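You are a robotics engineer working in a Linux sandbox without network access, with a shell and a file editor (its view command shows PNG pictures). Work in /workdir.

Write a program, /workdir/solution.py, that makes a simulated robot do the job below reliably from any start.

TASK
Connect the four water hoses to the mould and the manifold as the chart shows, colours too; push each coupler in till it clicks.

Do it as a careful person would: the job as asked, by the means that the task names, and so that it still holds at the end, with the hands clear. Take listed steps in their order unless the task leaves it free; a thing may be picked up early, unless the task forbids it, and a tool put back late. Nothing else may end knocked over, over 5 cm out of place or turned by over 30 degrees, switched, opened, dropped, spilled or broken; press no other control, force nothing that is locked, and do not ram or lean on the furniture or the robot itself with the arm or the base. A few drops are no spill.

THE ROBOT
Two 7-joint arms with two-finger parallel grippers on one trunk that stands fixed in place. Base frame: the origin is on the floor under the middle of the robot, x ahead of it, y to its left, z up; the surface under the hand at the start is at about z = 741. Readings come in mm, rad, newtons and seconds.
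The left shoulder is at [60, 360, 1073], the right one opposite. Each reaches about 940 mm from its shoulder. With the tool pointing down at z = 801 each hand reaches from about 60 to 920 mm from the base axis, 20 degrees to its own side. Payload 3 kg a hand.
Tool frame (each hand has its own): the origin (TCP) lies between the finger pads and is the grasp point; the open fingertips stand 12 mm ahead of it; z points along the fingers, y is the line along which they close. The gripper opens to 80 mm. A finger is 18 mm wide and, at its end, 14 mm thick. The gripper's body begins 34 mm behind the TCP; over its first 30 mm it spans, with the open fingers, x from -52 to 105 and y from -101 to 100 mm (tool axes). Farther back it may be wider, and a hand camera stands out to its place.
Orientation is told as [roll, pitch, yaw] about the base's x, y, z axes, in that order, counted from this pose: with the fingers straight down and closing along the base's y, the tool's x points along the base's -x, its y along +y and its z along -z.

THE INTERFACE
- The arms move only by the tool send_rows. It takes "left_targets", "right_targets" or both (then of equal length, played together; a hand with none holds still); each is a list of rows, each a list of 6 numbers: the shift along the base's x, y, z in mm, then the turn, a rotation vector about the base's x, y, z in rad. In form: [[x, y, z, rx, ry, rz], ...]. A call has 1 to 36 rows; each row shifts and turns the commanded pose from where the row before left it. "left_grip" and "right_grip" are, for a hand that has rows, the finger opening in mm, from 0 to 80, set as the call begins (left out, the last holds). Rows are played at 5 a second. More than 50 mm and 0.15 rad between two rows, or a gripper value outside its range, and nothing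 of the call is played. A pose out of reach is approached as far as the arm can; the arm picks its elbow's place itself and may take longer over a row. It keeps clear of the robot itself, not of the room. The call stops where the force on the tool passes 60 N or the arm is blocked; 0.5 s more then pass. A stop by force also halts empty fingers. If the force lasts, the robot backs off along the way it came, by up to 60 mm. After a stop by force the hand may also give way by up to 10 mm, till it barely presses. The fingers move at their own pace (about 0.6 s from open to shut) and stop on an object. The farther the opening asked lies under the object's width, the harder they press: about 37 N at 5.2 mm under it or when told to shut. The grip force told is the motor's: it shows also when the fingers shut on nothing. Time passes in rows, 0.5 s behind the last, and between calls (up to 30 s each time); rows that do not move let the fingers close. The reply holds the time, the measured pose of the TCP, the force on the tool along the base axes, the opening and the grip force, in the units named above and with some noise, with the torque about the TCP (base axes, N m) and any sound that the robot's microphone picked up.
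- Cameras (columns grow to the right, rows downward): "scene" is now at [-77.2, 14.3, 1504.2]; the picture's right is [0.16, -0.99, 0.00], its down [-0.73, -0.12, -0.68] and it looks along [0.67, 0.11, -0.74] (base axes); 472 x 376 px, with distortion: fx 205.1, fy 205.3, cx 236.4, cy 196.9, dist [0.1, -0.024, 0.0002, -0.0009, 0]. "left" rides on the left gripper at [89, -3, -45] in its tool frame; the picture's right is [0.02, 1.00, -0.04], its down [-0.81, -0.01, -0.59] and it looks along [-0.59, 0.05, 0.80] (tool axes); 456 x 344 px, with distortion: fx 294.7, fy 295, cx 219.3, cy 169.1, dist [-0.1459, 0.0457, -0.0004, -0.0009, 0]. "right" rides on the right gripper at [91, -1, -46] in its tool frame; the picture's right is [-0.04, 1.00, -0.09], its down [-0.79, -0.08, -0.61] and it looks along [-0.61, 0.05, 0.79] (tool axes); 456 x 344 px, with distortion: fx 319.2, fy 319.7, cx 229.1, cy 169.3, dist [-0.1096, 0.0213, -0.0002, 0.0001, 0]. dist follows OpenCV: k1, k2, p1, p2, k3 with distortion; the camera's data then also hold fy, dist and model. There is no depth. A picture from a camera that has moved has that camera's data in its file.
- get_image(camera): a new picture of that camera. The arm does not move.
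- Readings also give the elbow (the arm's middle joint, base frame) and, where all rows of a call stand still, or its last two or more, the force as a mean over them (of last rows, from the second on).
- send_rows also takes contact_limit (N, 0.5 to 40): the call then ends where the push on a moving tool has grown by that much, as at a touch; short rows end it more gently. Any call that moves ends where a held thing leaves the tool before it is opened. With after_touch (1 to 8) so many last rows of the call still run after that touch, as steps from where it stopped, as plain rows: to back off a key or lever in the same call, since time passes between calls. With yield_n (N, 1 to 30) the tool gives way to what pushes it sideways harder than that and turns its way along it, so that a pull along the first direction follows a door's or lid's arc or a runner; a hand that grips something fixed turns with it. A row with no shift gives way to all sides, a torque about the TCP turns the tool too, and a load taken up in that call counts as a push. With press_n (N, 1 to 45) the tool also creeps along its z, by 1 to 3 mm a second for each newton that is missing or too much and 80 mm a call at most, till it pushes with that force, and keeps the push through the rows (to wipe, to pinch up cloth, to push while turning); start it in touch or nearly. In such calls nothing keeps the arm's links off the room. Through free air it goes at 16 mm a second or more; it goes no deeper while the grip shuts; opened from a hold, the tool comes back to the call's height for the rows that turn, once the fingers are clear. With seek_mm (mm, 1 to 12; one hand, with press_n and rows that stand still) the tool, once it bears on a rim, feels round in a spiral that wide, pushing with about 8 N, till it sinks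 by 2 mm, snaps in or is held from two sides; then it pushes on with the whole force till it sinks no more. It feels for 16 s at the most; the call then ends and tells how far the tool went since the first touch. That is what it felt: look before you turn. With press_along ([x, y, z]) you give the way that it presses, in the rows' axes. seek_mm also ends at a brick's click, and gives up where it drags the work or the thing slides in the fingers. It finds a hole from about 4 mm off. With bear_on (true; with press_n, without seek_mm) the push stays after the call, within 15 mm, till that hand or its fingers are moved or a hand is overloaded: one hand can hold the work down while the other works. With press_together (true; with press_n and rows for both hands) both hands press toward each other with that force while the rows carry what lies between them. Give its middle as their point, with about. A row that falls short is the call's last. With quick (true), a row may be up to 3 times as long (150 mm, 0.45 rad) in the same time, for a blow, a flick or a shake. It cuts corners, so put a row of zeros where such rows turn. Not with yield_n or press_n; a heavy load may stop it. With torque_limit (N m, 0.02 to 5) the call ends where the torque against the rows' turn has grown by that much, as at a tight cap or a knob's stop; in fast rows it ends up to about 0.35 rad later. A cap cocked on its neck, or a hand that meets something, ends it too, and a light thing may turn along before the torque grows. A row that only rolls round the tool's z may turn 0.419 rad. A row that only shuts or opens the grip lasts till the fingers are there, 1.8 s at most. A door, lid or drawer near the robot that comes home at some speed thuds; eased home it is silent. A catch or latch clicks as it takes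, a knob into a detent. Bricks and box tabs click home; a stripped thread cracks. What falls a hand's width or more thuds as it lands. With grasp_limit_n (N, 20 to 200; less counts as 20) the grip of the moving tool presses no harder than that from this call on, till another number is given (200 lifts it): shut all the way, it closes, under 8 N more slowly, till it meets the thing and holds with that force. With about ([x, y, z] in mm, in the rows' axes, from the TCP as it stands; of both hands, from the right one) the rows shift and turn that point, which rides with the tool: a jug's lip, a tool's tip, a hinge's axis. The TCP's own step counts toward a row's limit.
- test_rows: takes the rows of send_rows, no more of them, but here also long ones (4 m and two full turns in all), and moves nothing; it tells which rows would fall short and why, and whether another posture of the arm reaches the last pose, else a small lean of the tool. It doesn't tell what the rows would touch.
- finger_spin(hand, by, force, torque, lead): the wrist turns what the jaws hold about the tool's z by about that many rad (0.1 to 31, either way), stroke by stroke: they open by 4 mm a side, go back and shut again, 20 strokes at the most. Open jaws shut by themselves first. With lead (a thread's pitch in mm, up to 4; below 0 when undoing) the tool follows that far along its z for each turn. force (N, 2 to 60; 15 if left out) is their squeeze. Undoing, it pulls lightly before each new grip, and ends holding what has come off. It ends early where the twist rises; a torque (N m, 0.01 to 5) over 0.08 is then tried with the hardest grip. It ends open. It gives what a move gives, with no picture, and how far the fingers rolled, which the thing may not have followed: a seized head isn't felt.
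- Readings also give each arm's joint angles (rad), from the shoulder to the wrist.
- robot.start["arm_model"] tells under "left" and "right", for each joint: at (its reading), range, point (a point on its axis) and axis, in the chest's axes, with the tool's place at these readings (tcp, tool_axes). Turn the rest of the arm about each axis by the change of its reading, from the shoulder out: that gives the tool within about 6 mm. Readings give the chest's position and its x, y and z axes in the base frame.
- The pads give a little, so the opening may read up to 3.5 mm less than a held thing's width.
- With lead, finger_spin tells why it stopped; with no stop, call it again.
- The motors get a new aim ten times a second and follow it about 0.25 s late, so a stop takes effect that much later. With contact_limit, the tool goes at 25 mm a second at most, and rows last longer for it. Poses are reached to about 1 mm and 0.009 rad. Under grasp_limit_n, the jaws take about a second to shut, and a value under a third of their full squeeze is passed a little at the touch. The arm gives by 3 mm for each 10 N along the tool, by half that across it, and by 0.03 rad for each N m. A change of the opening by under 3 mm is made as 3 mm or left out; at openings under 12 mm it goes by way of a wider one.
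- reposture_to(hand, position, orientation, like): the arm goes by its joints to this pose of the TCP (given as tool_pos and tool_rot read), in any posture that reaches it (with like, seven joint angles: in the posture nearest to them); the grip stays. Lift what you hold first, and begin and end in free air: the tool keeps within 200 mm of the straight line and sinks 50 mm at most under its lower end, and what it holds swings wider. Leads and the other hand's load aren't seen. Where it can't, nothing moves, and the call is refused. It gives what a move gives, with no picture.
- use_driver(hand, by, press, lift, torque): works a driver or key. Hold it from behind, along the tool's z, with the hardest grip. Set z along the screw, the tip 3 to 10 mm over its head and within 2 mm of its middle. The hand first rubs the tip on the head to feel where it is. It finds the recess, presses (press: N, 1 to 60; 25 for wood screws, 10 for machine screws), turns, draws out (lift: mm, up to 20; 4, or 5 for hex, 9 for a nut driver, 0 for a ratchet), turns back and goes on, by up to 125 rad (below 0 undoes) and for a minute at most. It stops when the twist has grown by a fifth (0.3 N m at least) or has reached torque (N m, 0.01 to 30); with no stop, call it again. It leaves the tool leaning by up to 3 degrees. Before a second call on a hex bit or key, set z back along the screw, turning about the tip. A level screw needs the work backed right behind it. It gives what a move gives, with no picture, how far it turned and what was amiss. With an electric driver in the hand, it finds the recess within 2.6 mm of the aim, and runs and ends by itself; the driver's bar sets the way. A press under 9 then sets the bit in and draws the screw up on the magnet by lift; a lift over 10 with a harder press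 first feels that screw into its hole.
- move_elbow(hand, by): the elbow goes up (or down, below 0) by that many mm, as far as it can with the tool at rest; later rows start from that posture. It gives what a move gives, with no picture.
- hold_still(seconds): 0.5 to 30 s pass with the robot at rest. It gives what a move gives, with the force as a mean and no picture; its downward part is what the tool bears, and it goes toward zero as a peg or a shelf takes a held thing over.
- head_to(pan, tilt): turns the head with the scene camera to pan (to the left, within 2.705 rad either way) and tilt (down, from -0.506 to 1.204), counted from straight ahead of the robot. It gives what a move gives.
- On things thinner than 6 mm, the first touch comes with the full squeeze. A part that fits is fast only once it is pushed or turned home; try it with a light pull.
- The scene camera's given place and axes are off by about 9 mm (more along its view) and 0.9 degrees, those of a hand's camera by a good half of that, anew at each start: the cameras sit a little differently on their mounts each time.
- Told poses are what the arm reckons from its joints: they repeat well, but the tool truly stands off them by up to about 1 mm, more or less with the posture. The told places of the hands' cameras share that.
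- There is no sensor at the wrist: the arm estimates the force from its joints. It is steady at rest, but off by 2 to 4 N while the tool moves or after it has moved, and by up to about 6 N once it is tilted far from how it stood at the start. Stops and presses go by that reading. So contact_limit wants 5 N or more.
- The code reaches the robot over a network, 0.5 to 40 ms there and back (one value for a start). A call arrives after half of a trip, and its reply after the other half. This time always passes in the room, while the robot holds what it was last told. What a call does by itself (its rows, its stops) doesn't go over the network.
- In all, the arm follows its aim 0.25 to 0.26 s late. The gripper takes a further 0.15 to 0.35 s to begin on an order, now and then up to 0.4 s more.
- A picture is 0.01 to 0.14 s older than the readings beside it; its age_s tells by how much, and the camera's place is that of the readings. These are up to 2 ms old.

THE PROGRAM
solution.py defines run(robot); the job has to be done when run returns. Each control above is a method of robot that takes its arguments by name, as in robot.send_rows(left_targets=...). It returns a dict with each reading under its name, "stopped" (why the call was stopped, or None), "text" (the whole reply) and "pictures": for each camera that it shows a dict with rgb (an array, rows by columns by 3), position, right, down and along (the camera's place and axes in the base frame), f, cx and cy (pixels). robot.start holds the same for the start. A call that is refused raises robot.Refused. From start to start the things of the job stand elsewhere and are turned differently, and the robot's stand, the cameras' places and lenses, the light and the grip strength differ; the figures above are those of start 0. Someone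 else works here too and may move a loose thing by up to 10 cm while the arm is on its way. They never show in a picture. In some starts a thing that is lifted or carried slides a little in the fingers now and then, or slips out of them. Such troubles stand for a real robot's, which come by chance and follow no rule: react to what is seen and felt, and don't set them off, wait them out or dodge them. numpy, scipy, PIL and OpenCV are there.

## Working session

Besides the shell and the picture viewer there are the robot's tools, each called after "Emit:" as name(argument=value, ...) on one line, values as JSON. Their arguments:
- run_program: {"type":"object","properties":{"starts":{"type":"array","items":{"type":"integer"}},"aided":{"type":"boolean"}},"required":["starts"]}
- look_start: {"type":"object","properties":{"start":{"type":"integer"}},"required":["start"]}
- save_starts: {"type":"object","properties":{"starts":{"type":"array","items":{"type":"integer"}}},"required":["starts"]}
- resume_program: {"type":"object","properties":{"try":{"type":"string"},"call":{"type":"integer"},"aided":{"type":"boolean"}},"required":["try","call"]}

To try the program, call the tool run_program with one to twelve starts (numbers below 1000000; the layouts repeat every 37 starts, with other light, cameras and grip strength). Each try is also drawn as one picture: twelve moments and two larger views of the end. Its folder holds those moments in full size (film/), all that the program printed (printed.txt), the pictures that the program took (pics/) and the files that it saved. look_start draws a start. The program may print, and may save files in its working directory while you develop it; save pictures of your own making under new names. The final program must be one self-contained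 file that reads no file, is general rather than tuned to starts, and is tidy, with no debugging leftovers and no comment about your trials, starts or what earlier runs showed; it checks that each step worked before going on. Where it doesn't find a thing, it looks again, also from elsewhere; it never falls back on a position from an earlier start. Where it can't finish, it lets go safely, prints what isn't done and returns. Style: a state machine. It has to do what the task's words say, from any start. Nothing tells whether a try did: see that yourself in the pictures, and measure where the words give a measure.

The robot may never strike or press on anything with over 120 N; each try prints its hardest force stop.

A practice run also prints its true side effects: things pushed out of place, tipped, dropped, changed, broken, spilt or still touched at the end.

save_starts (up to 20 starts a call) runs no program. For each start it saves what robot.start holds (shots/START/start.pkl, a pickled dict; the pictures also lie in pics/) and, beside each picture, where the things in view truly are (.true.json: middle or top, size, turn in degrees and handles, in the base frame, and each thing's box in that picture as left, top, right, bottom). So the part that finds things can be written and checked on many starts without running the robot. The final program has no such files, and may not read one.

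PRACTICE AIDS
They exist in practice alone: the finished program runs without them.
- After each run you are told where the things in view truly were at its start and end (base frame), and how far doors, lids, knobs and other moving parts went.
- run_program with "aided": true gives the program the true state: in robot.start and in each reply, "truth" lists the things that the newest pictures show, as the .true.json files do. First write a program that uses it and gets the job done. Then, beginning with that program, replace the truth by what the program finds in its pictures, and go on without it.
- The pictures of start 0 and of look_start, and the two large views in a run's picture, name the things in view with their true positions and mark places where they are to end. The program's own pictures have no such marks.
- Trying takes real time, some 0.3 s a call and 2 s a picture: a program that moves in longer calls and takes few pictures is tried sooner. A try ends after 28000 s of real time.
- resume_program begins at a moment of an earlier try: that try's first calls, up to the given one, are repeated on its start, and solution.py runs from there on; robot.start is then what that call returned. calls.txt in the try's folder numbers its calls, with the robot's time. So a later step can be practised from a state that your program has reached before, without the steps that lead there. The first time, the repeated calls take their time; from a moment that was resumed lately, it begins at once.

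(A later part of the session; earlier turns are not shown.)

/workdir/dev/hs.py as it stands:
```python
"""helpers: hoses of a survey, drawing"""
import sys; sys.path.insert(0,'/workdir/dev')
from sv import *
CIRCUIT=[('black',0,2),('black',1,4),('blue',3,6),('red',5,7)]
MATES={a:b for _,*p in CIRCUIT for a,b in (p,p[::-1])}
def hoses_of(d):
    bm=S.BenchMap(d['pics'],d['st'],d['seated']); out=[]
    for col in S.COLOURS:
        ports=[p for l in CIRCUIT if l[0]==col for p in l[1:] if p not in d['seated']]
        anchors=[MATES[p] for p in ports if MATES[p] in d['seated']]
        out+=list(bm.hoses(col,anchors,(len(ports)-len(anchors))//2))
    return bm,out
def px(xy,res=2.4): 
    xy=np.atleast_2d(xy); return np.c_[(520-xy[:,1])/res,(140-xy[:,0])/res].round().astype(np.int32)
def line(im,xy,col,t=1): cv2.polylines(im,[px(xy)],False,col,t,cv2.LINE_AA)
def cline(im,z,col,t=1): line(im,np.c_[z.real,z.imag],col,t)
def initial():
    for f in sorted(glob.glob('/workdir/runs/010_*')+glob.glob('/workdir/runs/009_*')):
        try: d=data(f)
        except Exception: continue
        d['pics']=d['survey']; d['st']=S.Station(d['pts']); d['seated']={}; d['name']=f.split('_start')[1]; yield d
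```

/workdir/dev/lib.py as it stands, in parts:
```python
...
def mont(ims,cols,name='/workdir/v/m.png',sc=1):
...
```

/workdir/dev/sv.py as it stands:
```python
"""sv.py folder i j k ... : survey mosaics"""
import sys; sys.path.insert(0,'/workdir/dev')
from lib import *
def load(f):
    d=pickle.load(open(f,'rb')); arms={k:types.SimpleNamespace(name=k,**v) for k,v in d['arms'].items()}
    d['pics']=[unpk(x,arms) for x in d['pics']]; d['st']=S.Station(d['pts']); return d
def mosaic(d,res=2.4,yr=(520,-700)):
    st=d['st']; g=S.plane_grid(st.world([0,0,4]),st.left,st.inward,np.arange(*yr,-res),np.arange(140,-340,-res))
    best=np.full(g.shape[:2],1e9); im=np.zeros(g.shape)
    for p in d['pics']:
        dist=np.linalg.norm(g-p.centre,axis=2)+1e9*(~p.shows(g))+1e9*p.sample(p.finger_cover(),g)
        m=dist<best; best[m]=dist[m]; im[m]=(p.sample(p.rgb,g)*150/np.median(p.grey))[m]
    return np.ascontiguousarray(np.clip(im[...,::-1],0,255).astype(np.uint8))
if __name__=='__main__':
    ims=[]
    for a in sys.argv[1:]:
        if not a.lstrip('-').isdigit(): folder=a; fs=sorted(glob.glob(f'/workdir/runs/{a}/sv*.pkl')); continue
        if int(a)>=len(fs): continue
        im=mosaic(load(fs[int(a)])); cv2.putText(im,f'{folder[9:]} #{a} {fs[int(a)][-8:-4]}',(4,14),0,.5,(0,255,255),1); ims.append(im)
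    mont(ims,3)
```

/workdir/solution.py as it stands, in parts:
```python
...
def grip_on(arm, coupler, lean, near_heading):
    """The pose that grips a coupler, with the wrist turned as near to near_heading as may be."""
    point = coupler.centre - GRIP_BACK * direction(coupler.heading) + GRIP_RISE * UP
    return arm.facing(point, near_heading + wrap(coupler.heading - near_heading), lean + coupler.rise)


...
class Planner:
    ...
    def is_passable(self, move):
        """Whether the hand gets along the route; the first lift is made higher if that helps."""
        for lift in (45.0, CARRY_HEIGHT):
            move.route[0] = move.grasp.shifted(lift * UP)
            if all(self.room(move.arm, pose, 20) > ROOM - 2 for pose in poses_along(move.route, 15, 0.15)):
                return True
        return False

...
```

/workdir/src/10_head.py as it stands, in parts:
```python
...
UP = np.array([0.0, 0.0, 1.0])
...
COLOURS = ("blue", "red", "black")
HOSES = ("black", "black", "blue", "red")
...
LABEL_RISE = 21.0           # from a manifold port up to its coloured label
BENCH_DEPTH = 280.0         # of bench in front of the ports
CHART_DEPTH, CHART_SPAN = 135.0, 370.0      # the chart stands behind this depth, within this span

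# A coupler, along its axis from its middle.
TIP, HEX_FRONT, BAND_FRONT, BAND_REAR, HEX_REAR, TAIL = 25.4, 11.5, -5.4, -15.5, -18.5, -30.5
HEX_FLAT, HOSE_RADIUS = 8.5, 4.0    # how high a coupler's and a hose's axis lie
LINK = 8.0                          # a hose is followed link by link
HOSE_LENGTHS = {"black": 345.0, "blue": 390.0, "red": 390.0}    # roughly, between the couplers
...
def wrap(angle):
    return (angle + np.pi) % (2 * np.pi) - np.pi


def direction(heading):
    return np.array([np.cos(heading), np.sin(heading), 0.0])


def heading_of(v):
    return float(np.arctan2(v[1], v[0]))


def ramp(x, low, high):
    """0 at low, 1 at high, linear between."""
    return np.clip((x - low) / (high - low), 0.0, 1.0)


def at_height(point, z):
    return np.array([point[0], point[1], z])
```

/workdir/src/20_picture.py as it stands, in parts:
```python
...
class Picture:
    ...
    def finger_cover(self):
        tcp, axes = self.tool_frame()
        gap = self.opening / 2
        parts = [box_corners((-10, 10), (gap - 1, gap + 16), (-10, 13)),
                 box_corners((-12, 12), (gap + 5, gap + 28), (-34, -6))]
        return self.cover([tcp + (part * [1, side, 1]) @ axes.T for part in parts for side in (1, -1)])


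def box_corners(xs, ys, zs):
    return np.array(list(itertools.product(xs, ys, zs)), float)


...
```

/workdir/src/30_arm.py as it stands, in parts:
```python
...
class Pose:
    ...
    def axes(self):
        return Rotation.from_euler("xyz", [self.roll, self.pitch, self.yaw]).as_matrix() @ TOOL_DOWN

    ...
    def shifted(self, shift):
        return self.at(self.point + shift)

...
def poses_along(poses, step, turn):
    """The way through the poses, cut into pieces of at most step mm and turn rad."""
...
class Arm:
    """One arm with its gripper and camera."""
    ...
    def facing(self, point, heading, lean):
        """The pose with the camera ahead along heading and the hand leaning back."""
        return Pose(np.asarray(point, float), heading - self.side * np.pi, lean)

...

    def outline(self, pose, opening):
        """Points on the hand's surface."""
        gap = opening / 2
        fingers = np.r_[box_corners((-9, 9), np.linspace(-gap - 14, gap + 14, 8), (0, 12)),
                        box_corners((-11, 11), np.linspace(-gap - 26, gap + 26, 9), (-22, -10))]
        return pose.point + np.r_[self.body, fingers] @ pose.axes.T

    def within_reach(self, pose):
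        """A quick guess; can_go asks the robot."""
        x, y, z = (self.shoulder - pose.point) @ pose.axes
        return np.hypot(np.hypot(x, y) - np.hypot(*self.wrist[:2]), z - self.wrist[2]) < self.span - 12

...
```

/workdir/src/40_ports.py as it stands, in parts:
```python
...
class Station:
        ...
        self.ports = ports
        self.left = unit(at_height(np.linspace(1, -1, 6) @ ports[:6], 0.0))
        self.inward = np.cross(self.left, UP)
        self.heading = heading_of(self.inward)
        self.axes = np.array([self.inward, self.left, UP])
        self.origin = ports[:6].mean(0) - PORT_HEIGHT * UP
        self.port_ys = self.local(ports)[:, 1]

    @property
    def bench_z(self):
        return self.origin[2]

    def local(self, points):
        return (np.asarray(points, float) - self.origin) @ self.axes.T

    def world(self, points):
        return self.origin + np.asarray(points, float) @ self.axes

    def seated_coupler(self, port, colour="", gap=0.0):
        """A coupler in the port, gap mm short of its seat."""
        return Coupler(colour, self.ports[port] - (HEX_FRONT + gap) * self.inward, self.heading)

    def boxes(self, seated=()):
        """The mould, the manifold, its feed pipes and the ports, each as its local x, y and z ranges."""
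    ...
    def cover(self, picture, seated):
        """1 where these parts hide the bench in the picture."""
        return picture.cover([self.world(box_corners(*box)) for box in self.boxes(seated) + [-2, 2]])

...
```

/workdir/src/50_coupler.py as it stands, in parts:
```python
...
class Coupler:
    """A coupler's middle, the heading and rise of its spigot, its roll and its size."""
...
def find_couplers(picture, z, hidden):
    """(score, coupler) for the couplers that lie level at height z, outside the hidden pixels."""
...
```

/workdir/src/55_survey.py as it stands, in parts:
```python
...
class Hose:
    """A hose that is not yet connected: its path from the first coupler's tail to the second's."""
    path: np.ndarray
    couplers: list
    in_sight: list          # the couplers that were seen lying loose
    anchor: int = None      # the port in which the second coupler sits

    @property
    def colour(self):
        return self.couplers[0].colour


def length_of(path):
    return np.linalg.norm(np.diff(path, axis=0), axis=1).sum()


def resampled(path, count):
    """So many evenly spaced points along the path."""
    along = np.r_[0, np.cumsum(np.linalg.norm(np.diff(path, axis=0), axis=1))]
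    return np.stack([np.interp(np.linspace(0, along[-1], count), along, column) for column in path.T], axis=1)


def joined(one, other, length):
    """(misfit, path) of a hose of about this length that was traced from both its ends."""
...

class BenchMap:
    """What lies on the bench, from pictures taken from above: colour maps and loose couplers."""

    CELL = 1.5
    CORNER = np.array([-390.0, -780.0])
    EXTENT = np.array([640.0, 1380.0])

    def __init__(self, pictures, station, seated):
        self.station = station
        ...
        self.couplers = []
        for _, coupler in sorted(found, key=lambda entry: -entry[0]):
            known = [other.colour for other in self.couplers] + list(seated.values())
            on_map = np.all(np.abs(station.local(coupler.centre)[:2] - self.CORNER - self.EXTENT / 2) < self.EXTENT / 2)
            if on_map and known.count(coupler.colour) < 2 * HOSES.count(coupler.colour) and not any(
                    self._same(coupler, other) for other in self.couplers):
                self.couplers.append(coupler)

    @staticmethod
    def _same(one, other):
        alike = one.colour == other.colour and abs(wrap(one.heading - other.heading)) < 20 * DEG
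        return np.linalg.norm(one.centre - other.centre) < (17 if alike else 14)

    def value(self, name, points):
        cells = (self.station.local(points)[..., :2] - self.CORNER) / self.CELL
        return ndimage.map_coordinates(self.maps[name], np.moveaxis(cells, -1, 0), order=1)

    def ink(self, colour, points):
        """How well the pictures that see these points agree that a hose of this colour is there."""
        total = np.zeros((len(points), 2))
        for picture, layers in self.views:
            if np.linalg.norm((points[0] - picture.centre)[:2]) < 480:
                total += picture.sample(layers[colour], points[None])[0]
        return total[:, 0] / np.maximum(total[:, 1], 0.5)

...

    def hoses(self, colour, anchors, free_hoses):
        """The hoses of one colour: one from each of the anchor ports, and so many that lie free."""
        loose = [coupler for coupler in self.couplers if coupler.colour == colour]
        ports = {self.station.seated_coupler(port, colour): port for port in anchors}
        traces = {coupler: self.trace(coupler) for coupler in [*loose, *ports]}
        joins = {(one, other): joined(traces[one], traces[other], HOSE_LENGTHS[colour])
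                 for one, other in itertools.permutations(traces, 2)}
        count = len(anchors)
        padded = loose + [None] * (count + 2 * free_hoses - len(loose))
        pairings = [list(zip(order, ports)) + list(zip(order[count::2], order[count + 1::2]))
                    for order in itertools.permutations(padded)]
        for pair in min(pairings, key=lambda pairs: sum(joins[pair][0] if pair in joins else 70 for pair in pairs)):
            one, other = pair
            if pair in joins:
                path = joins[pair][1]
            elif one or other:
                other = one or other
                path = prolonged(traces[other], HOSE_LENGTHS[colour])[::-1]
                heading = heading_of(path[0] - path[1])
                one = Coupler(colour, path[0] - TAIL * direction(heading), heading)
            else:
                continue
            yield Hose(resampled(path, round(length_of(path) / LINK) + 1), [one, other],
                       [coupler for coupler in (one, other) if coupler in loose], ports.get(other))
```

```bash
cd /workdir && cat > src/58_chain.py <<'E'
# ---------------------------------------------------------------- how a hose follows the hand
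# A hose is taken as a springy chain seen from above: a row of nodes x + iy in the
# station's frame, the first and the last of them its couplers.

NODES, LEG_STEPS = 15, 16
BENDING, COUPLER_DRAG, HELD_DRAG = 4e6, 340.0, 1e6      # counted in the drag of 1 mm of hose on the bench


def link_angles(chains):
    return np.unwrap(np.angle(np.diff(chains)))


def stepped(corners):
    """Rows of values at the corners of ways, as steps by rows."""
    return np.concatenate([np.linspace(start, end, LEG_STEPS + 1)[1:] for start, end in zip(corners.T, corners.T[1:])])


def slide(chains, aims):
    """The chains at first and after each step; aims has each step's places of the held nodes, NaN for the others."""
    lengths, angles = np.abs(np.diff(chains)), link_angles(chains)
    bends = np.diff(np.eye(NODES + 1)[2:], axis=0)
    spring = BENDING / lengths.mean() * bends.T @ bends
    held = ~np.isnan(aims[0])
    apart = np.abs(np.arange(NODES)[:, None] - np.arange(NODES)) * lengths.mean()
    on_bench = ramp(np.where(held[:, None], apart, np.inf).min(2), 110, 210)
    drag = np.where(held, HELD_DRAG, on_bench * np.r_[COUPLER_DRAG, [lengths.mean()] * (NODES - 2), COUPLER_DRAG])

    history, slip = [chains], np.ones(chains.shape)
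    slope = np.empty((len(chains), NODES, NODES + 1), complex)
    slope[..., :2] = 1, 1j
    for aim in aims:
        rest = np.where(held, aim, chains)
        for _ in range(4):
            slope[..., 2:] = np.tri(NODES, NODES - 1, -1) * (1j * np.diff(chains))[:, None]
            pull = (slope.conj() * (drag / np.maximum(slip, 0.3))[..., None]).swapaxes(1, 2)
            load = (pull @ (chains - rest)[..., None]).real + (angles @ spring[2:])[..., None]
            change = np.linalg.solve((pull @ slope).real + spring, -load)[..., 0]
            change /= np.maximum(np.abs(change[:, 2:]).max(1, keepdims=True) / 0.3, 1)
            angles = angles + change[:, 2:]
            chains = np.cumsum(np.c_[chains[:, 0] + change[:, :2] @ [1, 1j], lengths * np.exp(1j * angles)], axis=1)
            slip = np.abs(chains - rest)
        history.append(chains)
    return np.array(history)


E
cat > src/60_plan.py <<'E'
# ---------------------------------------------------------------- choosing the next move

GRIP_BACK, GRIP_RISE, GRIP_OPENING = 4.0, 7.3, 29.0     # the TCP from a coupler's middle; the open fingers
LEANS = (25 * DEG, 33 * DEG)
CARRY_HEIGHT, CHECK_HEIGHT = 100.0, 80.0
FREE_DEPTH = 130.0                  # from here to the front the hand may turn as it likes
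ROOM = 7.0                          # that the hand keeps from fixed parts
GOOD_ENOUGH, SHIFT_COST, SHIFT_SAMPLES = 1.0, 0.6, 250
# Ways to a port: how deep they begin, how deep and how far aside they pass, the share of the turn made by then.
PLAIN_WAYS = [(FREE_DEPTH, FREE_DEPTH, 0, 1.0), (260, 260, 0, 0.5)]
ALL_WAYS = [(begin, depth, aside, share) for depth in (FREE_DEPTH, 190, 250, 310) for begin in {FREE_DEPTH, depth}
            for aside in (0, -100, 100, -200, 200) for share in (0.0, 0.5, 1.0)]


def grip_on(arm, coupler, lean, near_heading):
    """The pose that grips a coupler, with the wrist turned as near to near_heading as may be."""
    point = coupler.centre - GRIP_BACK * direction(coupler.heading) + GRIP_RISE * UP
    return arm.facing(point, near_heading + wrap(coupler.heading - near_heading), lean + coupler.rise)


def pinch_on(arm, point, heading, lean, bench_z):
    """The pose that grips a hose at this point, the fingertips just clear of the bench."""
    lowest = bench_z + 0.5 + 12 * np.cos(lean) + 9 * abs(np.sin(lean))
    return arm.facing(at_height(point, max(point[2] + 1, lowest)), heading, lean)


@dataclass(eq=False)
class Hold:
    """A way to take a hose at a node of its chain: by a coupler, or else by a piece of the hose itself."""
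    cost: float
    arm: Arm
    pose: Pose
    node: int
    coupler: Coupler = None
    piece: np.ndarray = None


@dataclass(eq=False)
class Move:
    """Take hold at grasp and follow route: to plug the coupler into port, or with no port to lay it down there."""
    cost: float
    planner: "Planner"
    hold: Hold
    grasp: Pose
    route: list
    port: int = None


def ranked(moves):
    """The moves, the cheapest first, and only a few for each hold."""
    holds = []
    for move in sorted(moves, key=lambda move: move.cost):
        holds.append(move.hold)
        if holds.count(move.hold) <= 4 and move.planner.is_passable(move):
            yield move


def next_moves(planners, shifts_made):
    """Moves, the best first: a begun hose before the others, the long ones before the black, left before right."""
    def turn_of(planner):
        hose = planner.hose
        return hose.anchor is None, hose.colour == "black", -planner.chain.imag.mean() * (hose.colour == "black")

    for _, group in itertools.groupby(sorted(planners, key=turn_of), key=turn_of):
        group = list(group)
        plugs = [move for planner in group for move in planner.plugs()]
        yield from ranked(move for move in plugs if move.cost < GOOD_ENOUGH)
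        shifts = [move for planner in group for move in planner.shifts(SHIFT_COST * (1 + shifts_made / 2))]
        yield from ranked([move for move in plugs if move.cost >= GOOD_ENOUGH] + shifts)


class Planner:
    """Weighs the moves for one hose that is to join two ports, the left one first."""

    def __init__(self, hose, ports, others, station, seated, arms, failures, chance):
        self.hose, self.ports, self.station, self.seated = hose, ports, station, seated
        self.arms, self.failures, self.chance = arms, failures, chance
        self.nodes = np.r_[[hose.couplers[0].centre], resampled(hose.path, NODES - 2), [hose.couplers[1].centre]]
        self.chain = station.flat(self.nodes)
        self.obstacles = np.concatenate([np.zeros(0)] + [station.flat(other.outline()) for other in others])
        self.other_couplers = [station.flat(coupler.centre) for other in others for coupler in other.in_sight]

    # ---- what the hand needs

    def room(self, arm, pose, opening=GRIP_OPENING, also_seated=()):
        return self.station.room(arm.outline(pose, opening), [*self.seated, *also_seated])

    def leeway(self, pose, own=()):
        """How far the open fingers keep from the other hoses, and from these points of the hose itself."""
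        offsets = np.r_[self.obstacles, own] - self.station.flat(pose.point)
        offsets = offsets * np.exp(1j * (self.station.heading - pose.yaw))
        outside = np.maximum(np.abs(offsets.real) - 12, np.abs(offsets.imag) - GRIP_OPENING / 2 - 14)
        return outside.min(initial=99) - HOSE_RADIUS

    def is_passable(self, move):
        """Whether the hand gets along the route; the first lift is made higher if that helps."""
        if all(map(move.hold.arm.within_reach, move.route)):
            for lift in (45.0, 115.0):
                move.route[0] = move.grasp.shifted(lift * UP)
                if all(self.room(move.hold.arm, pose, 20) > ROOM - 2 for pose in poses_along(move.route, 15, 0.15)):
                    return True
        return False

    def way_back(self, trail):
        """Poses that lead back along the trail till there is free bench under the hand."""
        for count in range(len(trail) - 1, 0, -1):
            for pose in poses_along([trail[count], trail[count - 1]], 15, 0.3):
                if FREE_DEPTH - 5 < -self.station.flat(pose.point).real < BENCH_DEPTH - 35 and self.leeway(pose) > 12:
                    return trail[count:-1][::-1] + [pose]
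        return trail[:-1][::-1]

    # ---- where the hose can be taken

    def hold_cost(self, arm, pose, node):
        """How poor a hold this is; None if it is none."""
        far_parts = self.hose.outline(beyond=70, from_share=node / (NODES - 1))
        leeway = self.leeway(pose, self.station.flat(far_parts))
        failures = sum(np.linalg.norm(pose.point - point) < 15 for point in self.failures)
        if leeway > -2 and failures < 2 and arm.within_reach(pose) and self.room(arm, pose) > ROOM:
            return 0.4 * ramp(leeway, 6, -2) + failures + np.linalg.norm(pose.point - arm.shoulder) / 4000
        return None

    def coupler_holds(self):
        for (node, coupler), arm in itertools.product(zip((0, NODES - 1), self.hose.couplers), self.arms):
            for lean in LEANS if coupler in self.hose.in_sight else ():
                pose = grip_on(arm, coupler, lean, 0.0)
                cost = self.hold_cost(arm, pose, node)
                if cost is not None:
                    yield Hold(cost, arm, pose, node, coupler=coupler)
                    break

    def hose_holds(self):
        last = NODES - 3 if self.hose.anchor is None else NODES - 7
        for node, arm, side in itertools.product(range(2, last + 1), self.arms, (0, np.pi)):
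            point = self.nodes[node]
            piece = resampled(self.nodes[node - 1:node + 2], 9)[2:-2]
            along = heading_of(piece[-1] - piece[0]) + side
            for skew, lean in itertools.product((0, 25, -25), (0, 15, -15, 30)):
                pose = pinch_on(arm, point, along + skew * DEG, lean * DEG, self.station.bench_z)
                cost = self.hold_cost(arm, pose, node) if self.chain[node].real > 10 - BENCH_DEPTH else None
                if cost is not None:
                    cost += 0.25 + 0.03 * min(node, NODES - 1 - node) + abs(skew) / 80 + abs(lean) / 80
                    yield Hold(cost, arm, pose, node, piece=piece)
                    break

    # ---- what comes of a move

    def pairing(self, chain, anchor):
        """(port, turn) for the first and the last coupler that leave the hose in a plain arc, with least turning."""
        first_angle, *_, last_angle = link_angles(chain)
        options = []
        for (first, last), bend in ((self.ports, np.pi), (self.ports[::-1], -np.pi)):
            for whole_turns in (-1, 0, 1) if anchor is None else (0,) if anchor == last else ():
                turn = wrap(-last_angle) + 2 * np.pi * whole_turns
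                options.append(((first, turn + last_angle - first_angle - bend), (last, turn)))
        return min(options, key=lambda ends: sum(turn ** 2 for _, turn in ends))

    def awkwardness(self, chain, anchor):
        """How hard it would be to take the chain's first coupler and plug it in."""
        station = self.station
        port, turn = self.pairing(chain, anchor)[0]
        couplers = Coupler("", station.spot(chain[0], HEX_FLAT), station.heading - turn), station.seated_coupler(port)
        grips = {arm: [grip_on(arm, coupler, LEANS[0], coupler.heading) for coupler in couplers] for arm in self.arms}
        served = any(all(map(arm.within_reach, grips[arm])) and arm.can_face(couplers[0].heading) for arm in grips)
        arm, grip = self.arms[0], grips[self.arms[0]][0]
        margin = min(10 + 0.2 * np.abs(self.chain[[0, -1]] - chain[0]).min(), 30)
        tightest = min(self.room(arm, grip, also_seated=[anchor]) - ROOM, self.leeway(grip, chain[4:]) + 2)
        return (1.2 * (not served) + 1.5 * ramp(tightest, margin, 0) + 1.5 * ramp(abs(turn), 140 * DEG, 250 * DEG)
                + 2 * ramp(-chain[0].real, BENCH_DEPTH - 15 - margin, BENCH_DEPTH + 10))

    def risks(self, history, held):
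        """For each chain, how likely it is that something goes amiss on its way."""
        ends = history[..., [0, -1]]
        trailing = np.abs(np.c_[held] - [0, NODES - 1]) > 3
        depth, ys = -ends.real, self.station.port_ys
        before_ports = (ends.imag > ys.min() - 55) & (ends.imag < ys.max() + 70)
        over_edge = ramp(depth.max(0) - np.maximum(depth[0] + 3, BENCH_DEPTH - 40), 0, 40)
        into_ports = ramp(((np.minimum(np.where(before_ports[0], depth[0], 99), 40) - depth) * before_ports).max(0), 5, 40)
        travel = np.abs(np.diff(ends, axis=0)).sum(0)
        bend = np.abs(np.diff(link_angles(history[1:]))).max((0, 2))
        return (((4 * over_edge + into_ports + travel / 1200) * trailing).sum(1) + 2 * ramp(bend, 36 * DEG, 70 * DEG)
                + ramp(-history[-1].real.min(1), BENCH_DEPTH, BENCH_DEPTH + 100) + 9 * self.overstretched(history, held))

    def overstretched(self, history, held):
        if self.hose.anchor is None:
            return False
        pull = np.abs(history[:, np.arange(len(held)), held] - self.chain[-2])
        length = np.cumsum(np.abs(np.diff(self.chain))[-2::-1])[::-1][held]
        return pull.max(0) > np.maximum(length - 35, pull[0] + 3)

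    def follow(self, chains, held, places, turns=None):
        """The history of chains whose held nodes are led through places; with turns, the first link turns so."""
        aims = np.full((LEG_STEPS * (places.shape[1] - 1), *chains.shape), np.nan, complex)
        aims[:, np.arange(len(chains)), held] = stepped(places)
        if turns is not None:
            aims[..., 1] = aims[..., 0] + (chains[:, 1] - chains[:, 0]) * np.exp(1j * stepped(turns))
        if self.hose.anchor is not None:
            aims[..., -2:] = self.chain[-2:]
        return slide(chains, aims)

    def plug_ways(self, chains, ways):
        """For each chain, (cost, port, places, turns) of each of the ways to plug its first coupler in."""
        ports, places, turns = [], [], []
        for chain in chains:
            port, turn = self.pairing(chain, self.hose.anchor)[0]
            start, mouth = chain[0], 1j * self.station.port_ys[port]
            for begin, depth, aside, share in ways:
                ports.append(port)
                places.append([start, complex(min(start.real, -begin), start.imag), mouth + complex(-depth, aside),
                               mouth - FREE_DEPTH, mouth - HEX_FRONT])
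                turns.append(turn * np.array([0, 0, share, 1, 1]))
        places, turns, held = np.array(places), np.array(turns), np.zeros(len(ports), int)
        history = self.follow(np.repeat(chains, len(ways), axis=0), held, places, turns)
        costs = self.risks(history, held) + np.hypot(np.abs(np.diff(places)), 60 * np.diff(turns)).sum(1) / 3000
        if self.hose.anchor is None:
            costs += self.covering() + np.array([self.awkwardness(chain[::-1], port)
                                                 for chain, port in zip(history[-1], ports)])
        options = list(zip(costs, ports, places[:, :-1], turns[:, :-1]))
        return [options[first:first + len(ways)] for first in range(0, len(options), len(ways))]

    def covering(self):
        """The cost of the loose couplers that would lie under this hose once it is connected."""
        left, right = self.station.port_ys[list(self.ports)]
        sweep = np.linspace(0, np.pi, 40)
        arc = -200 * np.sin(sweep) + 1j * (left + right + (left - right) * np.cos(sweep)) / 2
        return sum(0.3 * ramp(np.abs(arc - place).min(), 60, 30) for place in self.other_couplers)

    # ---- the moves

    def moves(self, cost, hold, places, turns, port=None):
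        """The move that leads a hold through the places with these turns, if the wrist allows it."""
        arm, heading = hold.arm, wrap(hold.arm.heading(hold.pose))
        for start in (heading, heading + 2 * np.pi * arm.side):
            if all(map(arm.can_face, start + turns)):
                grasp = arm.facing(hold.pose.point, start, hold.pose.pitch)
                route = [arm.facing(self.station.spot(place, CARRY_HEIGHT), start + turn, grasp.pitch)
                         for place, turn in zip(places, turns)]
                return [Move(cost + hold.cost, self, hold, grasp, route, port)]
        return []

    def plugs(self):
        """Moves that plug a coupler in."""
        for node, holds in itertools.groupby(self.coupler_holds(), key=lambda hold: hold.node):
            options = self.plug_ways([self.chain[::-1] if node else self.chain], ALL_WAYS)[0]
            for hold, (cost, port, places, turns) in itertools.product(holds, options):
                if hold.arm.within_reach(self.plug_pose(hold, port)):
                    stretch = np.linalg.norm(self.station.ports[port] - hold.arm.shoulder)
                    yield from self.moves(cost + stretch / 4000, hold, places, turns, port)

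    def plug_pose(self, hold, port):
        return grip_on(hold.arm, self.station.seated_coupler(port, gap=-12), hold.pose.pitch, self.station.heading)

    def shifts(self, base_cost):
        """Moves that lay the hose elsewhere, weighed by how well it could be plugged in from there."""
        holds = list(self.hose_holds())
        holds += list(self.coupler_holds()) * (1 + len(holds) // 3)
        if not holds:
            return
        holds = self.chance.choice(holds, SHIFT_SAMPLES)
        held = np.array([hold.node for hold in holds])
        places = np.array([self.shift_places(self.chain[node]) for node in held])
        history = self.follow(np.tile(self.chain, (len(holds), 1)), held, places)
        angles = link_angles(history)[:, np.arange(len(holds)), np.minimum(held, NODES - 2)]
        turns = (np.unwrap(angles, axis=0) - angles[0])[::LEG_STEPS].T * [0, 0, 1, 1]
        results = self.follow(history[-1], held, np.full((len(holds), 2), np.nan))[-1]
        costs = (base_cost + self.risks(history, held) + np.abs(np.diff(places)).sum(1) / 3000
                 + ramp(np.abs(results - history[-1]).max(1), 8, 50) + self.prospects(results))
        for cost, hold, way, turning in zip(costs, holds, places, turns):
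            if abs(way[-1] - way[0]) > 30:
                yield from self.moves(cost, hold, way, turning)

    def shift_places(self, start):
        """The corners of a random way from start to the free bench."""
        ys = [start.imag, *self.station.port_ys[list(self.ports)]]
        goal = complex(-self.chance.uniform(FREE_DEPTH, BENCH_DEPTH - 35),
                       np.clip(self.chance.uniform(min(ys) - 300, max(ys) + 300), *BENCH_SIDES))
        entry = complex(min(start.real, -FREE_DEPTH), start.imag)
        return [start, entry, (entry + goal) / 2 - max(self.chance.uniform(-150, 200), 0), goal]

    def prospects(self, chains):
        """For each chain, the cost of going on from there."""
        if self.hose.anchor is not None:
            return np.array([self.awkwardness(chain, self.hose.anchor) for chain in chains])
        either_end = np.r_[chains, chains[:, ::-1]]
        costs = [0.4 + self.awkwardness(chain, None) + min(cost for cost, *_ in options)
                 for chain, options in zip(either_end, self.plug_ways(either_end, PLAIN_WAYS))]
        return np.reshape(costs, (2, -1)).min(0)


E
python - <<'E'
s=open('src/10_head.py').read()
s=s.replace("BENCH_DEPTH = 280.0         # of bench in front of the ports\n","BENCH_DEPTH = 280.0         # of bench in front of the ports\nBENCH_SIDES = (-620.0, 470.0)       # between these a hose may be laid down\n")
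open('src/10_head.py','w').write(s)
s=open('src/40_ports.py').read()
s=s.replace('''    def seated_coupler(''','''    def flat(self, points):
        """Points as seen from above: x + iy."""
        return self.local(points) @ [1, 1j, 0]

    def spot(self, place, height):
        return self.world([place.real, place.imag, height])

    def seated_coupler(''')
open('src/40_ports.py','w').write(s)
s=open('src/30_arm.py').read()
s=s.replace('''    def outline(self''','''    def can_face(self, heading):
        return -78 * DEG < self.side * heading < 320 * DEG

    def outline(self''')
open('src/30_arm.py','w').write(s)
s=open('src/55_survey.py').read()
s=s.replace('''        return self.couplers[0].colour
''','''        return self.couplers[0].colour

    def outline(self, beyond=-1.0, from_share=0.0):
        """Points within a hose's radius of its surface; only those so far beyond a share of its length."""
        count = len(self.path)
        kept = np.abs(np.arange(count) - from_share * (count - 1)) * LINK > beyond
        body = np.r_[box_corners((HEX_REAR, -3, HEX_FRONT), (-6, 6), [0]), [(TIP - 4, 0, 0)]]
        return np.concatenate([self.path[kept]] + [coupler.centre + body @ coupler.axes.T
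                                                   for coupler, keep in zip(self.couplers, kept[[0, -1]]) if keep])
''').replace('"""A hose that is not yet connected: its path from the first coupler\'s tail to the second\'s."""','"""A hose with its path from the first coupler\'s tail to the second\'s."""')
a=s.index('class BenchMap'); b=s.index('    @staticmethod\n    def _same')
s=s[:a]+'''class Bench:
    """The couplers and hoses that pictures taken from above show."""

    def __init__(self, pictures, station, seated):
        self.station, self.views, found = station, [], []
        for picture in pictures:
            hidden = np.maximum(station.cover(picture, seated), cv2.dilate(picture.finger_cover(), np.ones((15, 15))))
            clear = np.pad(1 - hidden[2:-2, 2:-2], 2)
            inks = {colour: cv2.GaussianBlur(picture.maps[colour], (0, 0), 1.3) for colour in COLOURS}
            self.views.append((picture, {colour: np.dstack([ink * clear, clear]) for colour, ink in inks.items()}))
            found += [(score - np.linalg.norm((coupler.centre - picture.centre)[:2]) / 1500, coupler)
                      for score, coupler in find_couplers(picture, station.bench_z + HEX_FLAT, hidden)
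                      if -BENCH_DEPTH - 40 < station.flat(coupler.centre).real < 2 * CHART_DEPTH]

        self.couplers = []
        for _, coupler in sorted(found, key=lambda entry: -entry[0]):
            known = [other.colour for other in self.couplers] + list(seated.values())
            if known.count(coupler.colour) < 2 * HOSES.count(coupler.colour) and not any(
                    self._same(coupler, other) for other in self.couplers):
                self.couplers.append(coupler)

'''+s[b:]
a=s.index('    def value('); b=s.index('    def ink(')
s=s[:a]+s[b:]
a=s.index('    def hoses(')
s=s[:a]+'''    def connected_hose(self, colour, ports):
        couplers = [self.station.seated_coupler(port, colour) for port in ports]
        return Hose(joined(*map(self.trace, couplers), HOSE_LENGTHS[colour])[1], couplers, [])

'''+s[a:].replace('def hoses(','def loose_hoses(').replace('Hose(resampled(path, round(length_of(path) / LINK) + 1), [one, other],\n                       [coupler','Hose(path, [one, other], [coupler')
s=s.replace('''    @property
    def colour(self):
        return self.couplers''','''    def __post_init__(self):
        self.path = resampled(self.path, round(length_of(self.path) / LINK) + 1)

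    @property
    def colour(self):
        return self.couplers''')
open('src/55_survey.py','w').write(s)
s=open('dev/hs.py').read()
s=s.replace('S.BenchMap','S.Bench').replace('bm.hoses','bm.loose_hoses')
open('dev/hs.py','w').write(s)
E
cat > dev/offline.py <<'E'
"""closed loop of the planner on its own hose model: offline.py [names]"""
import sys; sys.path.insert(0,'/workdir/dev')
from hs import *
import time,os
DEG=S.DEG
rob=types.SimpleNamespace(start=pickle.load(open('/workdir/shots/0/start.pkl','rb')))
ARMS=[S.Arm(rob,n,[]) for n in ('left','right')]
def from_chain(st,col,ch,anchor,both=False):
    pts=np.array([st.spot(z,4) for z in ch])
    cs=[S.Coupler(col,st.spot(a,8.5),st.heading+np.angle(a-b)) for a,b in ((ch[0],ch[1]),(ch[-1],ch[-2]))]
    return S.Hose(pts[1:-1],cs,[] if both else cs if anchor is None else cs[:1],anchor)
def planners(st,loose,done,seated,rng,failures=()):
    out=[]
    for h in loose:
        pair=[tuple(p) for c,*p in CIRCUIT if c==h.colour and (h.anchor in p if h.anchor is not None else not set(p)&set(seated))][0]
        out.append(S.Planner(h,pair,[o for o in loose+done if o is not h],st,seated,ARMS,list(failures),rng))
    return out
COL=dict(black=(0,0,0),red=(0,0,255),blue=(255,80,0))
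def draw(st,hoses):
    im=np.full((215,500,3),190,np.uint8); line(im,np.array([[-285,600],[-285,-800]]),(90,90,90))
    for (x0,x1),(y0,y1),_ in st.boxes(): cv2.rectangle(im,tuple(px([x0,y0])[0]),tuple(px([x1,y1])[0]),(90,90,90))
    for h in hoses:
        line(im,st.local(h.path),COL[h.colour],2)
        for c in h.couplers: line(im,st.local(c.point(np.array([-25,20]))),(0,170,220),4)
    return im
def predict(m):
    P=m.planner; st=P.station
    places=np.array([[P.chain[m.hold.node]]+[st.flat(p.point) for p in m.route[1:]]]); turns=np.array([[p.yaw-m.grasp.yaw for p in m.route]])
    if m.port is not None:
        ch=P.chain[::-1] if m.hold.node else P.chain
        return P.follow(ch[None],np.array([0]),np.c_[places,[-11.5+1j*st.port_ys[m.port]]],np.c_[turns,turns[:,-1]])[-1,0][::-1]
    held=np.array([m.hold.node]); r=P.follow(P.chain[None],held,places)[-1]
    return P.follow(r,held,np.full((1,2),np.nan))[-1,0]
if __name__=='__main__':
  if not os.path.exists('/tmp/init.pkl'): pickle.dump([(d['name'],d['st'],hoses_of(d)[1]) for d in initial()],open('/tmp/init.pkl','wb'))
  ims=[]
  for name,st,loose in pickle.load(open('/tmp/init.pkl','rb')):
    if sys.argv[1:] and name not in sys.argv[1:]: continue
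    done=[];seated={};rng=np.random.default_rng(0);shifts=0;out=[];t=time.time()
    for it in range(18):
        if not loose: break
        m=next(S.next_moves(planners(st,loose,done,seated,rng),shifts),None)
        if m is None: out.append('STUCK'); break
        h=m.planner.hose; r=predict(m)
        tag=f"{m.hold.arm.name[0].upper()}{h.colour[:3]}"+(f">{'123456SR'[m.port]}" if m.port is not None else f"~{m.hold.node}")+f":{m.cost:.1f}"; out.append(tag)
        im=draw(st,loose+done); line(im,st.local([p.point for p in m.route]),(255,255,255)); cline(im,r,(0,160,0)); cv2.putText(im,name+' '+tag,(4,14),0,.5,(0,0,0),1)
        if h.anchor is None or m.port is None: ims.append(im)
        loose.remove(h)
        if m.port is None: shifts+=1; loose.append(from_chain(st,h.colour,r,h.anchor))
        else:
            shifts=0; seated[m.port]=h.colour
            (loose if h.anchor is None else done).append(from_chain(st,h.colour,r,m.port,h.anchor is not None))
    print(name,f'{time.time()-t:.0f}s',*out,flush=True)
  mont(ims[:28],4,sc=.75)
E
OMP_NUM_THREADS=1 python dev/offline.py 5 0 1
```

```text
0 11s Rred>R:1.0 Lred>6:0.4 Lblu~3:2.8 Rblu>S:0.7 Lblu>4:0.4 Lbla~12:2.2 Rbla>3:0.5 Lbla>1:0.5 Rbla>5:1.9 Lbla>2:0.4
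1 8s Rblu>S:0.5 Lblu>4:0.4 Lred>6:0.8 Rred>R:0.4 Lbla~7:2.2 Lbla>3:0.6 Lbla>1:0.4 Rbla>5:1.2 Lbla>2:0.4
5 8s Lred>6:0.8 Rred>R:0.4 Rblu~3:2.1 Rblu>S:0.5 Lblu>4:0.4 Lbla>3:0.6 Lbla>1:0.4 Rbla>2:1.5 Rbla>5:0.4
```

View /workdir/v/m.png

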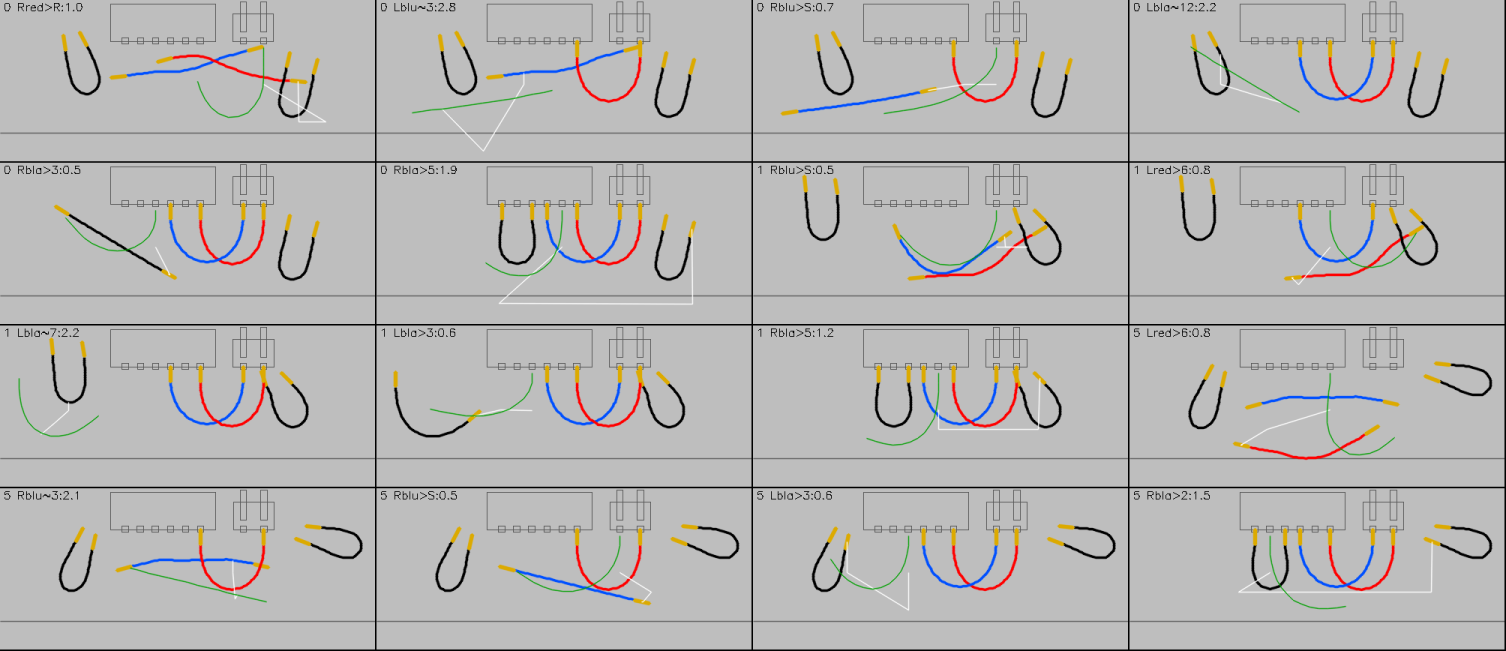

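```bash
cd /workdir && python - <<'E'
s=open('src/60_plan.py').read()
a=s.index('def ranked'); b=s.index('class Planner')
s=s[:a]+s[b:]
s=s.replace('''    planner: "Planner"
''','').replace("Move(cost + hold.cost, self, hold,","Move(cost + hold.cost, hold,")
s=s.replace('''        self.other_couplers = [station.flat(coupler.centre) for other in others for coupler in other.in_sight]
''','''
    def place_in_line(self):
        """A begun hose comes before the others, a long one before a short one, and left before right."""
        return self.hose.anchor is None, -HOSE_LENGTHS[self.hose.colour], self.ports, -self.chain.imag.mean()

    def best_moves(self, shifts_made):
        """Moves, the best first; the more shifts were made in a row, the less another is wanted."""
        plugs = list(self.plugs())
        yield from self.ranked(move for move in plugs if move.cost < GOOD_ENOUGH)
        shifts = self.shifts(SHIFT_COST * (1 + shifts_made))
        yield from self.ranked([*shifts, *(move for move in plugs if move.cost >= GOOD_ENOUGH)])

    def ranked(self, moves):
        """The passable moves, the cheapest first, and only a few for each hold."""
        holds = []
        for move in sorted(moves, key=lambda move: move.cost):
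            if move.cost < HOPELESS and holds.count(move.hold) < 3 and self.is_passable(move):
                holds.append(move.hold)
                yield move
''')
s=s.replace("GOOD_ENOUGH, SHIFT_COST, SHIFT_SAMPLES = 1.0, 0.6, 250","GOOD_ENOUGH, HOPELESS, SHIFT_COST = 1.1, 30.0, 0.4      # costs of moves\nSHIFT_SAMPLES = 400")
s=s.replace("9 * self.overstretched","HOPELESS * self.overstretched")
a=s.index('    def covering'); b=s.index('    # ---- the moves')
s=s[:a]+s[b:]
s=s.replace('''            costs += self.covering() + np.array([self.awkwardness(chain[::-1], port)
                                                 for chain, port in zip(history[-1], ports)])''','''            costs += [self.awkwardness(chain[::-1], port) for chain, port in zip(history[-1], ports)]''')
a=s.index('    def risks'); b=s.index('    def overstretched')
s=s[:a]+'''    def risks(self, history, held):
        """For each chain, the cost of what may go amiss on its way."""
        ends, ys = history[..., [0, -1]], self.station.port_ys
        depth, steps = -ends.real, np.diff(ends, axis=0)
        over_edge = ramp(depth.max(0) - np.maximum(depth[0] + 3, BENCH_DEPTH - 40), 0, 40)
        port_gap = np.where((ends.imag > ys.min() - 55) & (ends.imag < ys.max() + 70), np.minimum(depth, 40), 40)
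        into_ports = ramp(port_gap[0] - port_gap.min(0), 5, 40)
        towed = np.maximum((steps * np.exp(-1j * np.angle(history[1:, :, [1, -2]] - ends[1:]))).real, 0).sum(0)
        pushed = np.abs(steps).sum(0) - towed
        trailing = np.abs(held[:, None] - [0, NODES - 1]) > 3
        kink = ramp(np.abs(np.diff(link_angles(history[1:]))).max((0, 2)), 36 * DEG, 70 * DEG)
        overhang = ramp(-history[-1].real.min(1), BENCH_DEPTH, BENCH_DEPTH + 100)
        return (((4 * over_edge + into_ports + towed / 2000 + pushed / 200) * trailing).sum(1) + 2 * kink + overhang
                + HOPELESS * self.overstretched(history, held))

'''+s[b:]
open('src/60_plan.py','w').write(s)

s=open('dev/offline.py').read()
s=s.replace("m=next(S.next_moves(planners(st,loose,done,seated,rng),shifts),None)","P,m=next(((P,m) for P in sorted(planners(st,loose,done,seated,rng),key=S.Planner.place_in_line) for m in P.best_moves(shifts)),(None,None))")
s=s.replace("h=m.planner.hose; r=predict(m)","h=P.hose; r=predict(P,m)").replace("def predict(m):\n    P=m.planner; ","def predict(P,m):\n    ")
s=s.replace("if h.anchor is None or m.port is None: ims","if m.port is None or m.cost>1.1: ims")
open('dev/offline.py','w').write(s)
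E
OMP_NUM_THREADS=1 python dev/offline.py
```

```text
0 18s Lblu~3:2.4 Rblu>S:0.7 Lblu>4:0.4 Rred>R:1.1 Lred>6:0.4 Lbla~12:2.4 Lbla>3:0.6 Lbla>1:0.5 Rbla>5:2.3 Lbla>2:0.4
14 12s Rblu~8:1.7 Rblu>S:0.5 Lblu>4:0.5 Rred>R:0.7 Lred>6:0.5 Lbla>3:0.6 Lbla>1:0.5 Rbla>2:1.4 Rbla>5:0.5
1 13s Rblu>S:0.5 Lblu>4:0.4 Lred>6:0.5 Rred>R:0.4 Lbla~7:2.4 Lbla>3:0.6 Lbla>1:0.4 Rbla>5:1.5 Lbla>2:0.4
10 8s Rblu>S:0.5 Lblu>4:0.4 Rred>R:0.5 Lred>6:0.5 Lbla>3:0.8 Lbla>1:0.5 Rbla>2:2.0 Rbla>5:0.4
11 19s Lblu>4:1.2 Rblu>S:0.4 Rred>R:0.6 Lred>6:0.5 Lbla~11:2.7 Rbla>3:0.5 Lbla>1:0.5 Rbla>2:1.4 Rbla>5:0.4
12 19s Rblu>S:0.6 Lblu>4:0.4 Lred>6:1.3 Rred>R:0.4 Lbla~7:3.4 Lbla>3:0.4 Lbla>1:0.4 Rbla>5:2.3 Lbla>2:0.4
2 8s Rblu>S:0.5 Lblu>4:0.4 Rred>R:0.5 Lred>6:0.4 Lbla>3:0.6 Lbla>1:0.4 Rbla>2:1.4 Rbla>5:0.4
3 15s Rblu>S:0.6 Rblu>4:0.4 Rred>R:0.4 Lred>6:0.5 Lbla~12:2.7 Rbla>3:0.6 Lbla>1:0.5 Rbla~3:5.1 Rbla>5:0.6 Lbla>2:0.4
4 9s Rblu>S:0.5 Lblu>4:0.4 Rred>R:0.4 Lred>6:0.4 Lbla>3:0.6 Lbla>1:0.4 Rbla>5:2.3 Lbla>2:0.4
5 15s Rblu~3:1.9 Lblu>4:0.5 Rblu>S:0.4 Rred>R:0.7 Lred>6:0.5 Lbla>3:0.7 Lbla>1:0.4 Rbla>2:1.5 Rbla>5:0.4
7 31s Lblu>4:0.9 Rblu>S:0.5 Rred>R:1.0 Lred>6:0.5 Lbla~0:2.8 Lbla>1:3.1 Rbla~3:4.9 Lbla>2:1.9 Lbla>5:0.5 STUCK
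8 10s Rblu>S:0.5 Lblu>4:0.4 Rred>R:0.5 Lred>6:0.5 Lbla>3:0.7 Lbla>1:0.5 Rbla>5:1.8 Lbla>2:0.4
9 15s Rblu~11:2.3 Rblu>S:0.5 Lblu>4:0.5 Lred>6:0.7 Rred>R:0.4 Lbla>3:0.6 Lbla>1:0.5 Rbla>5:2.5 STUCK
```

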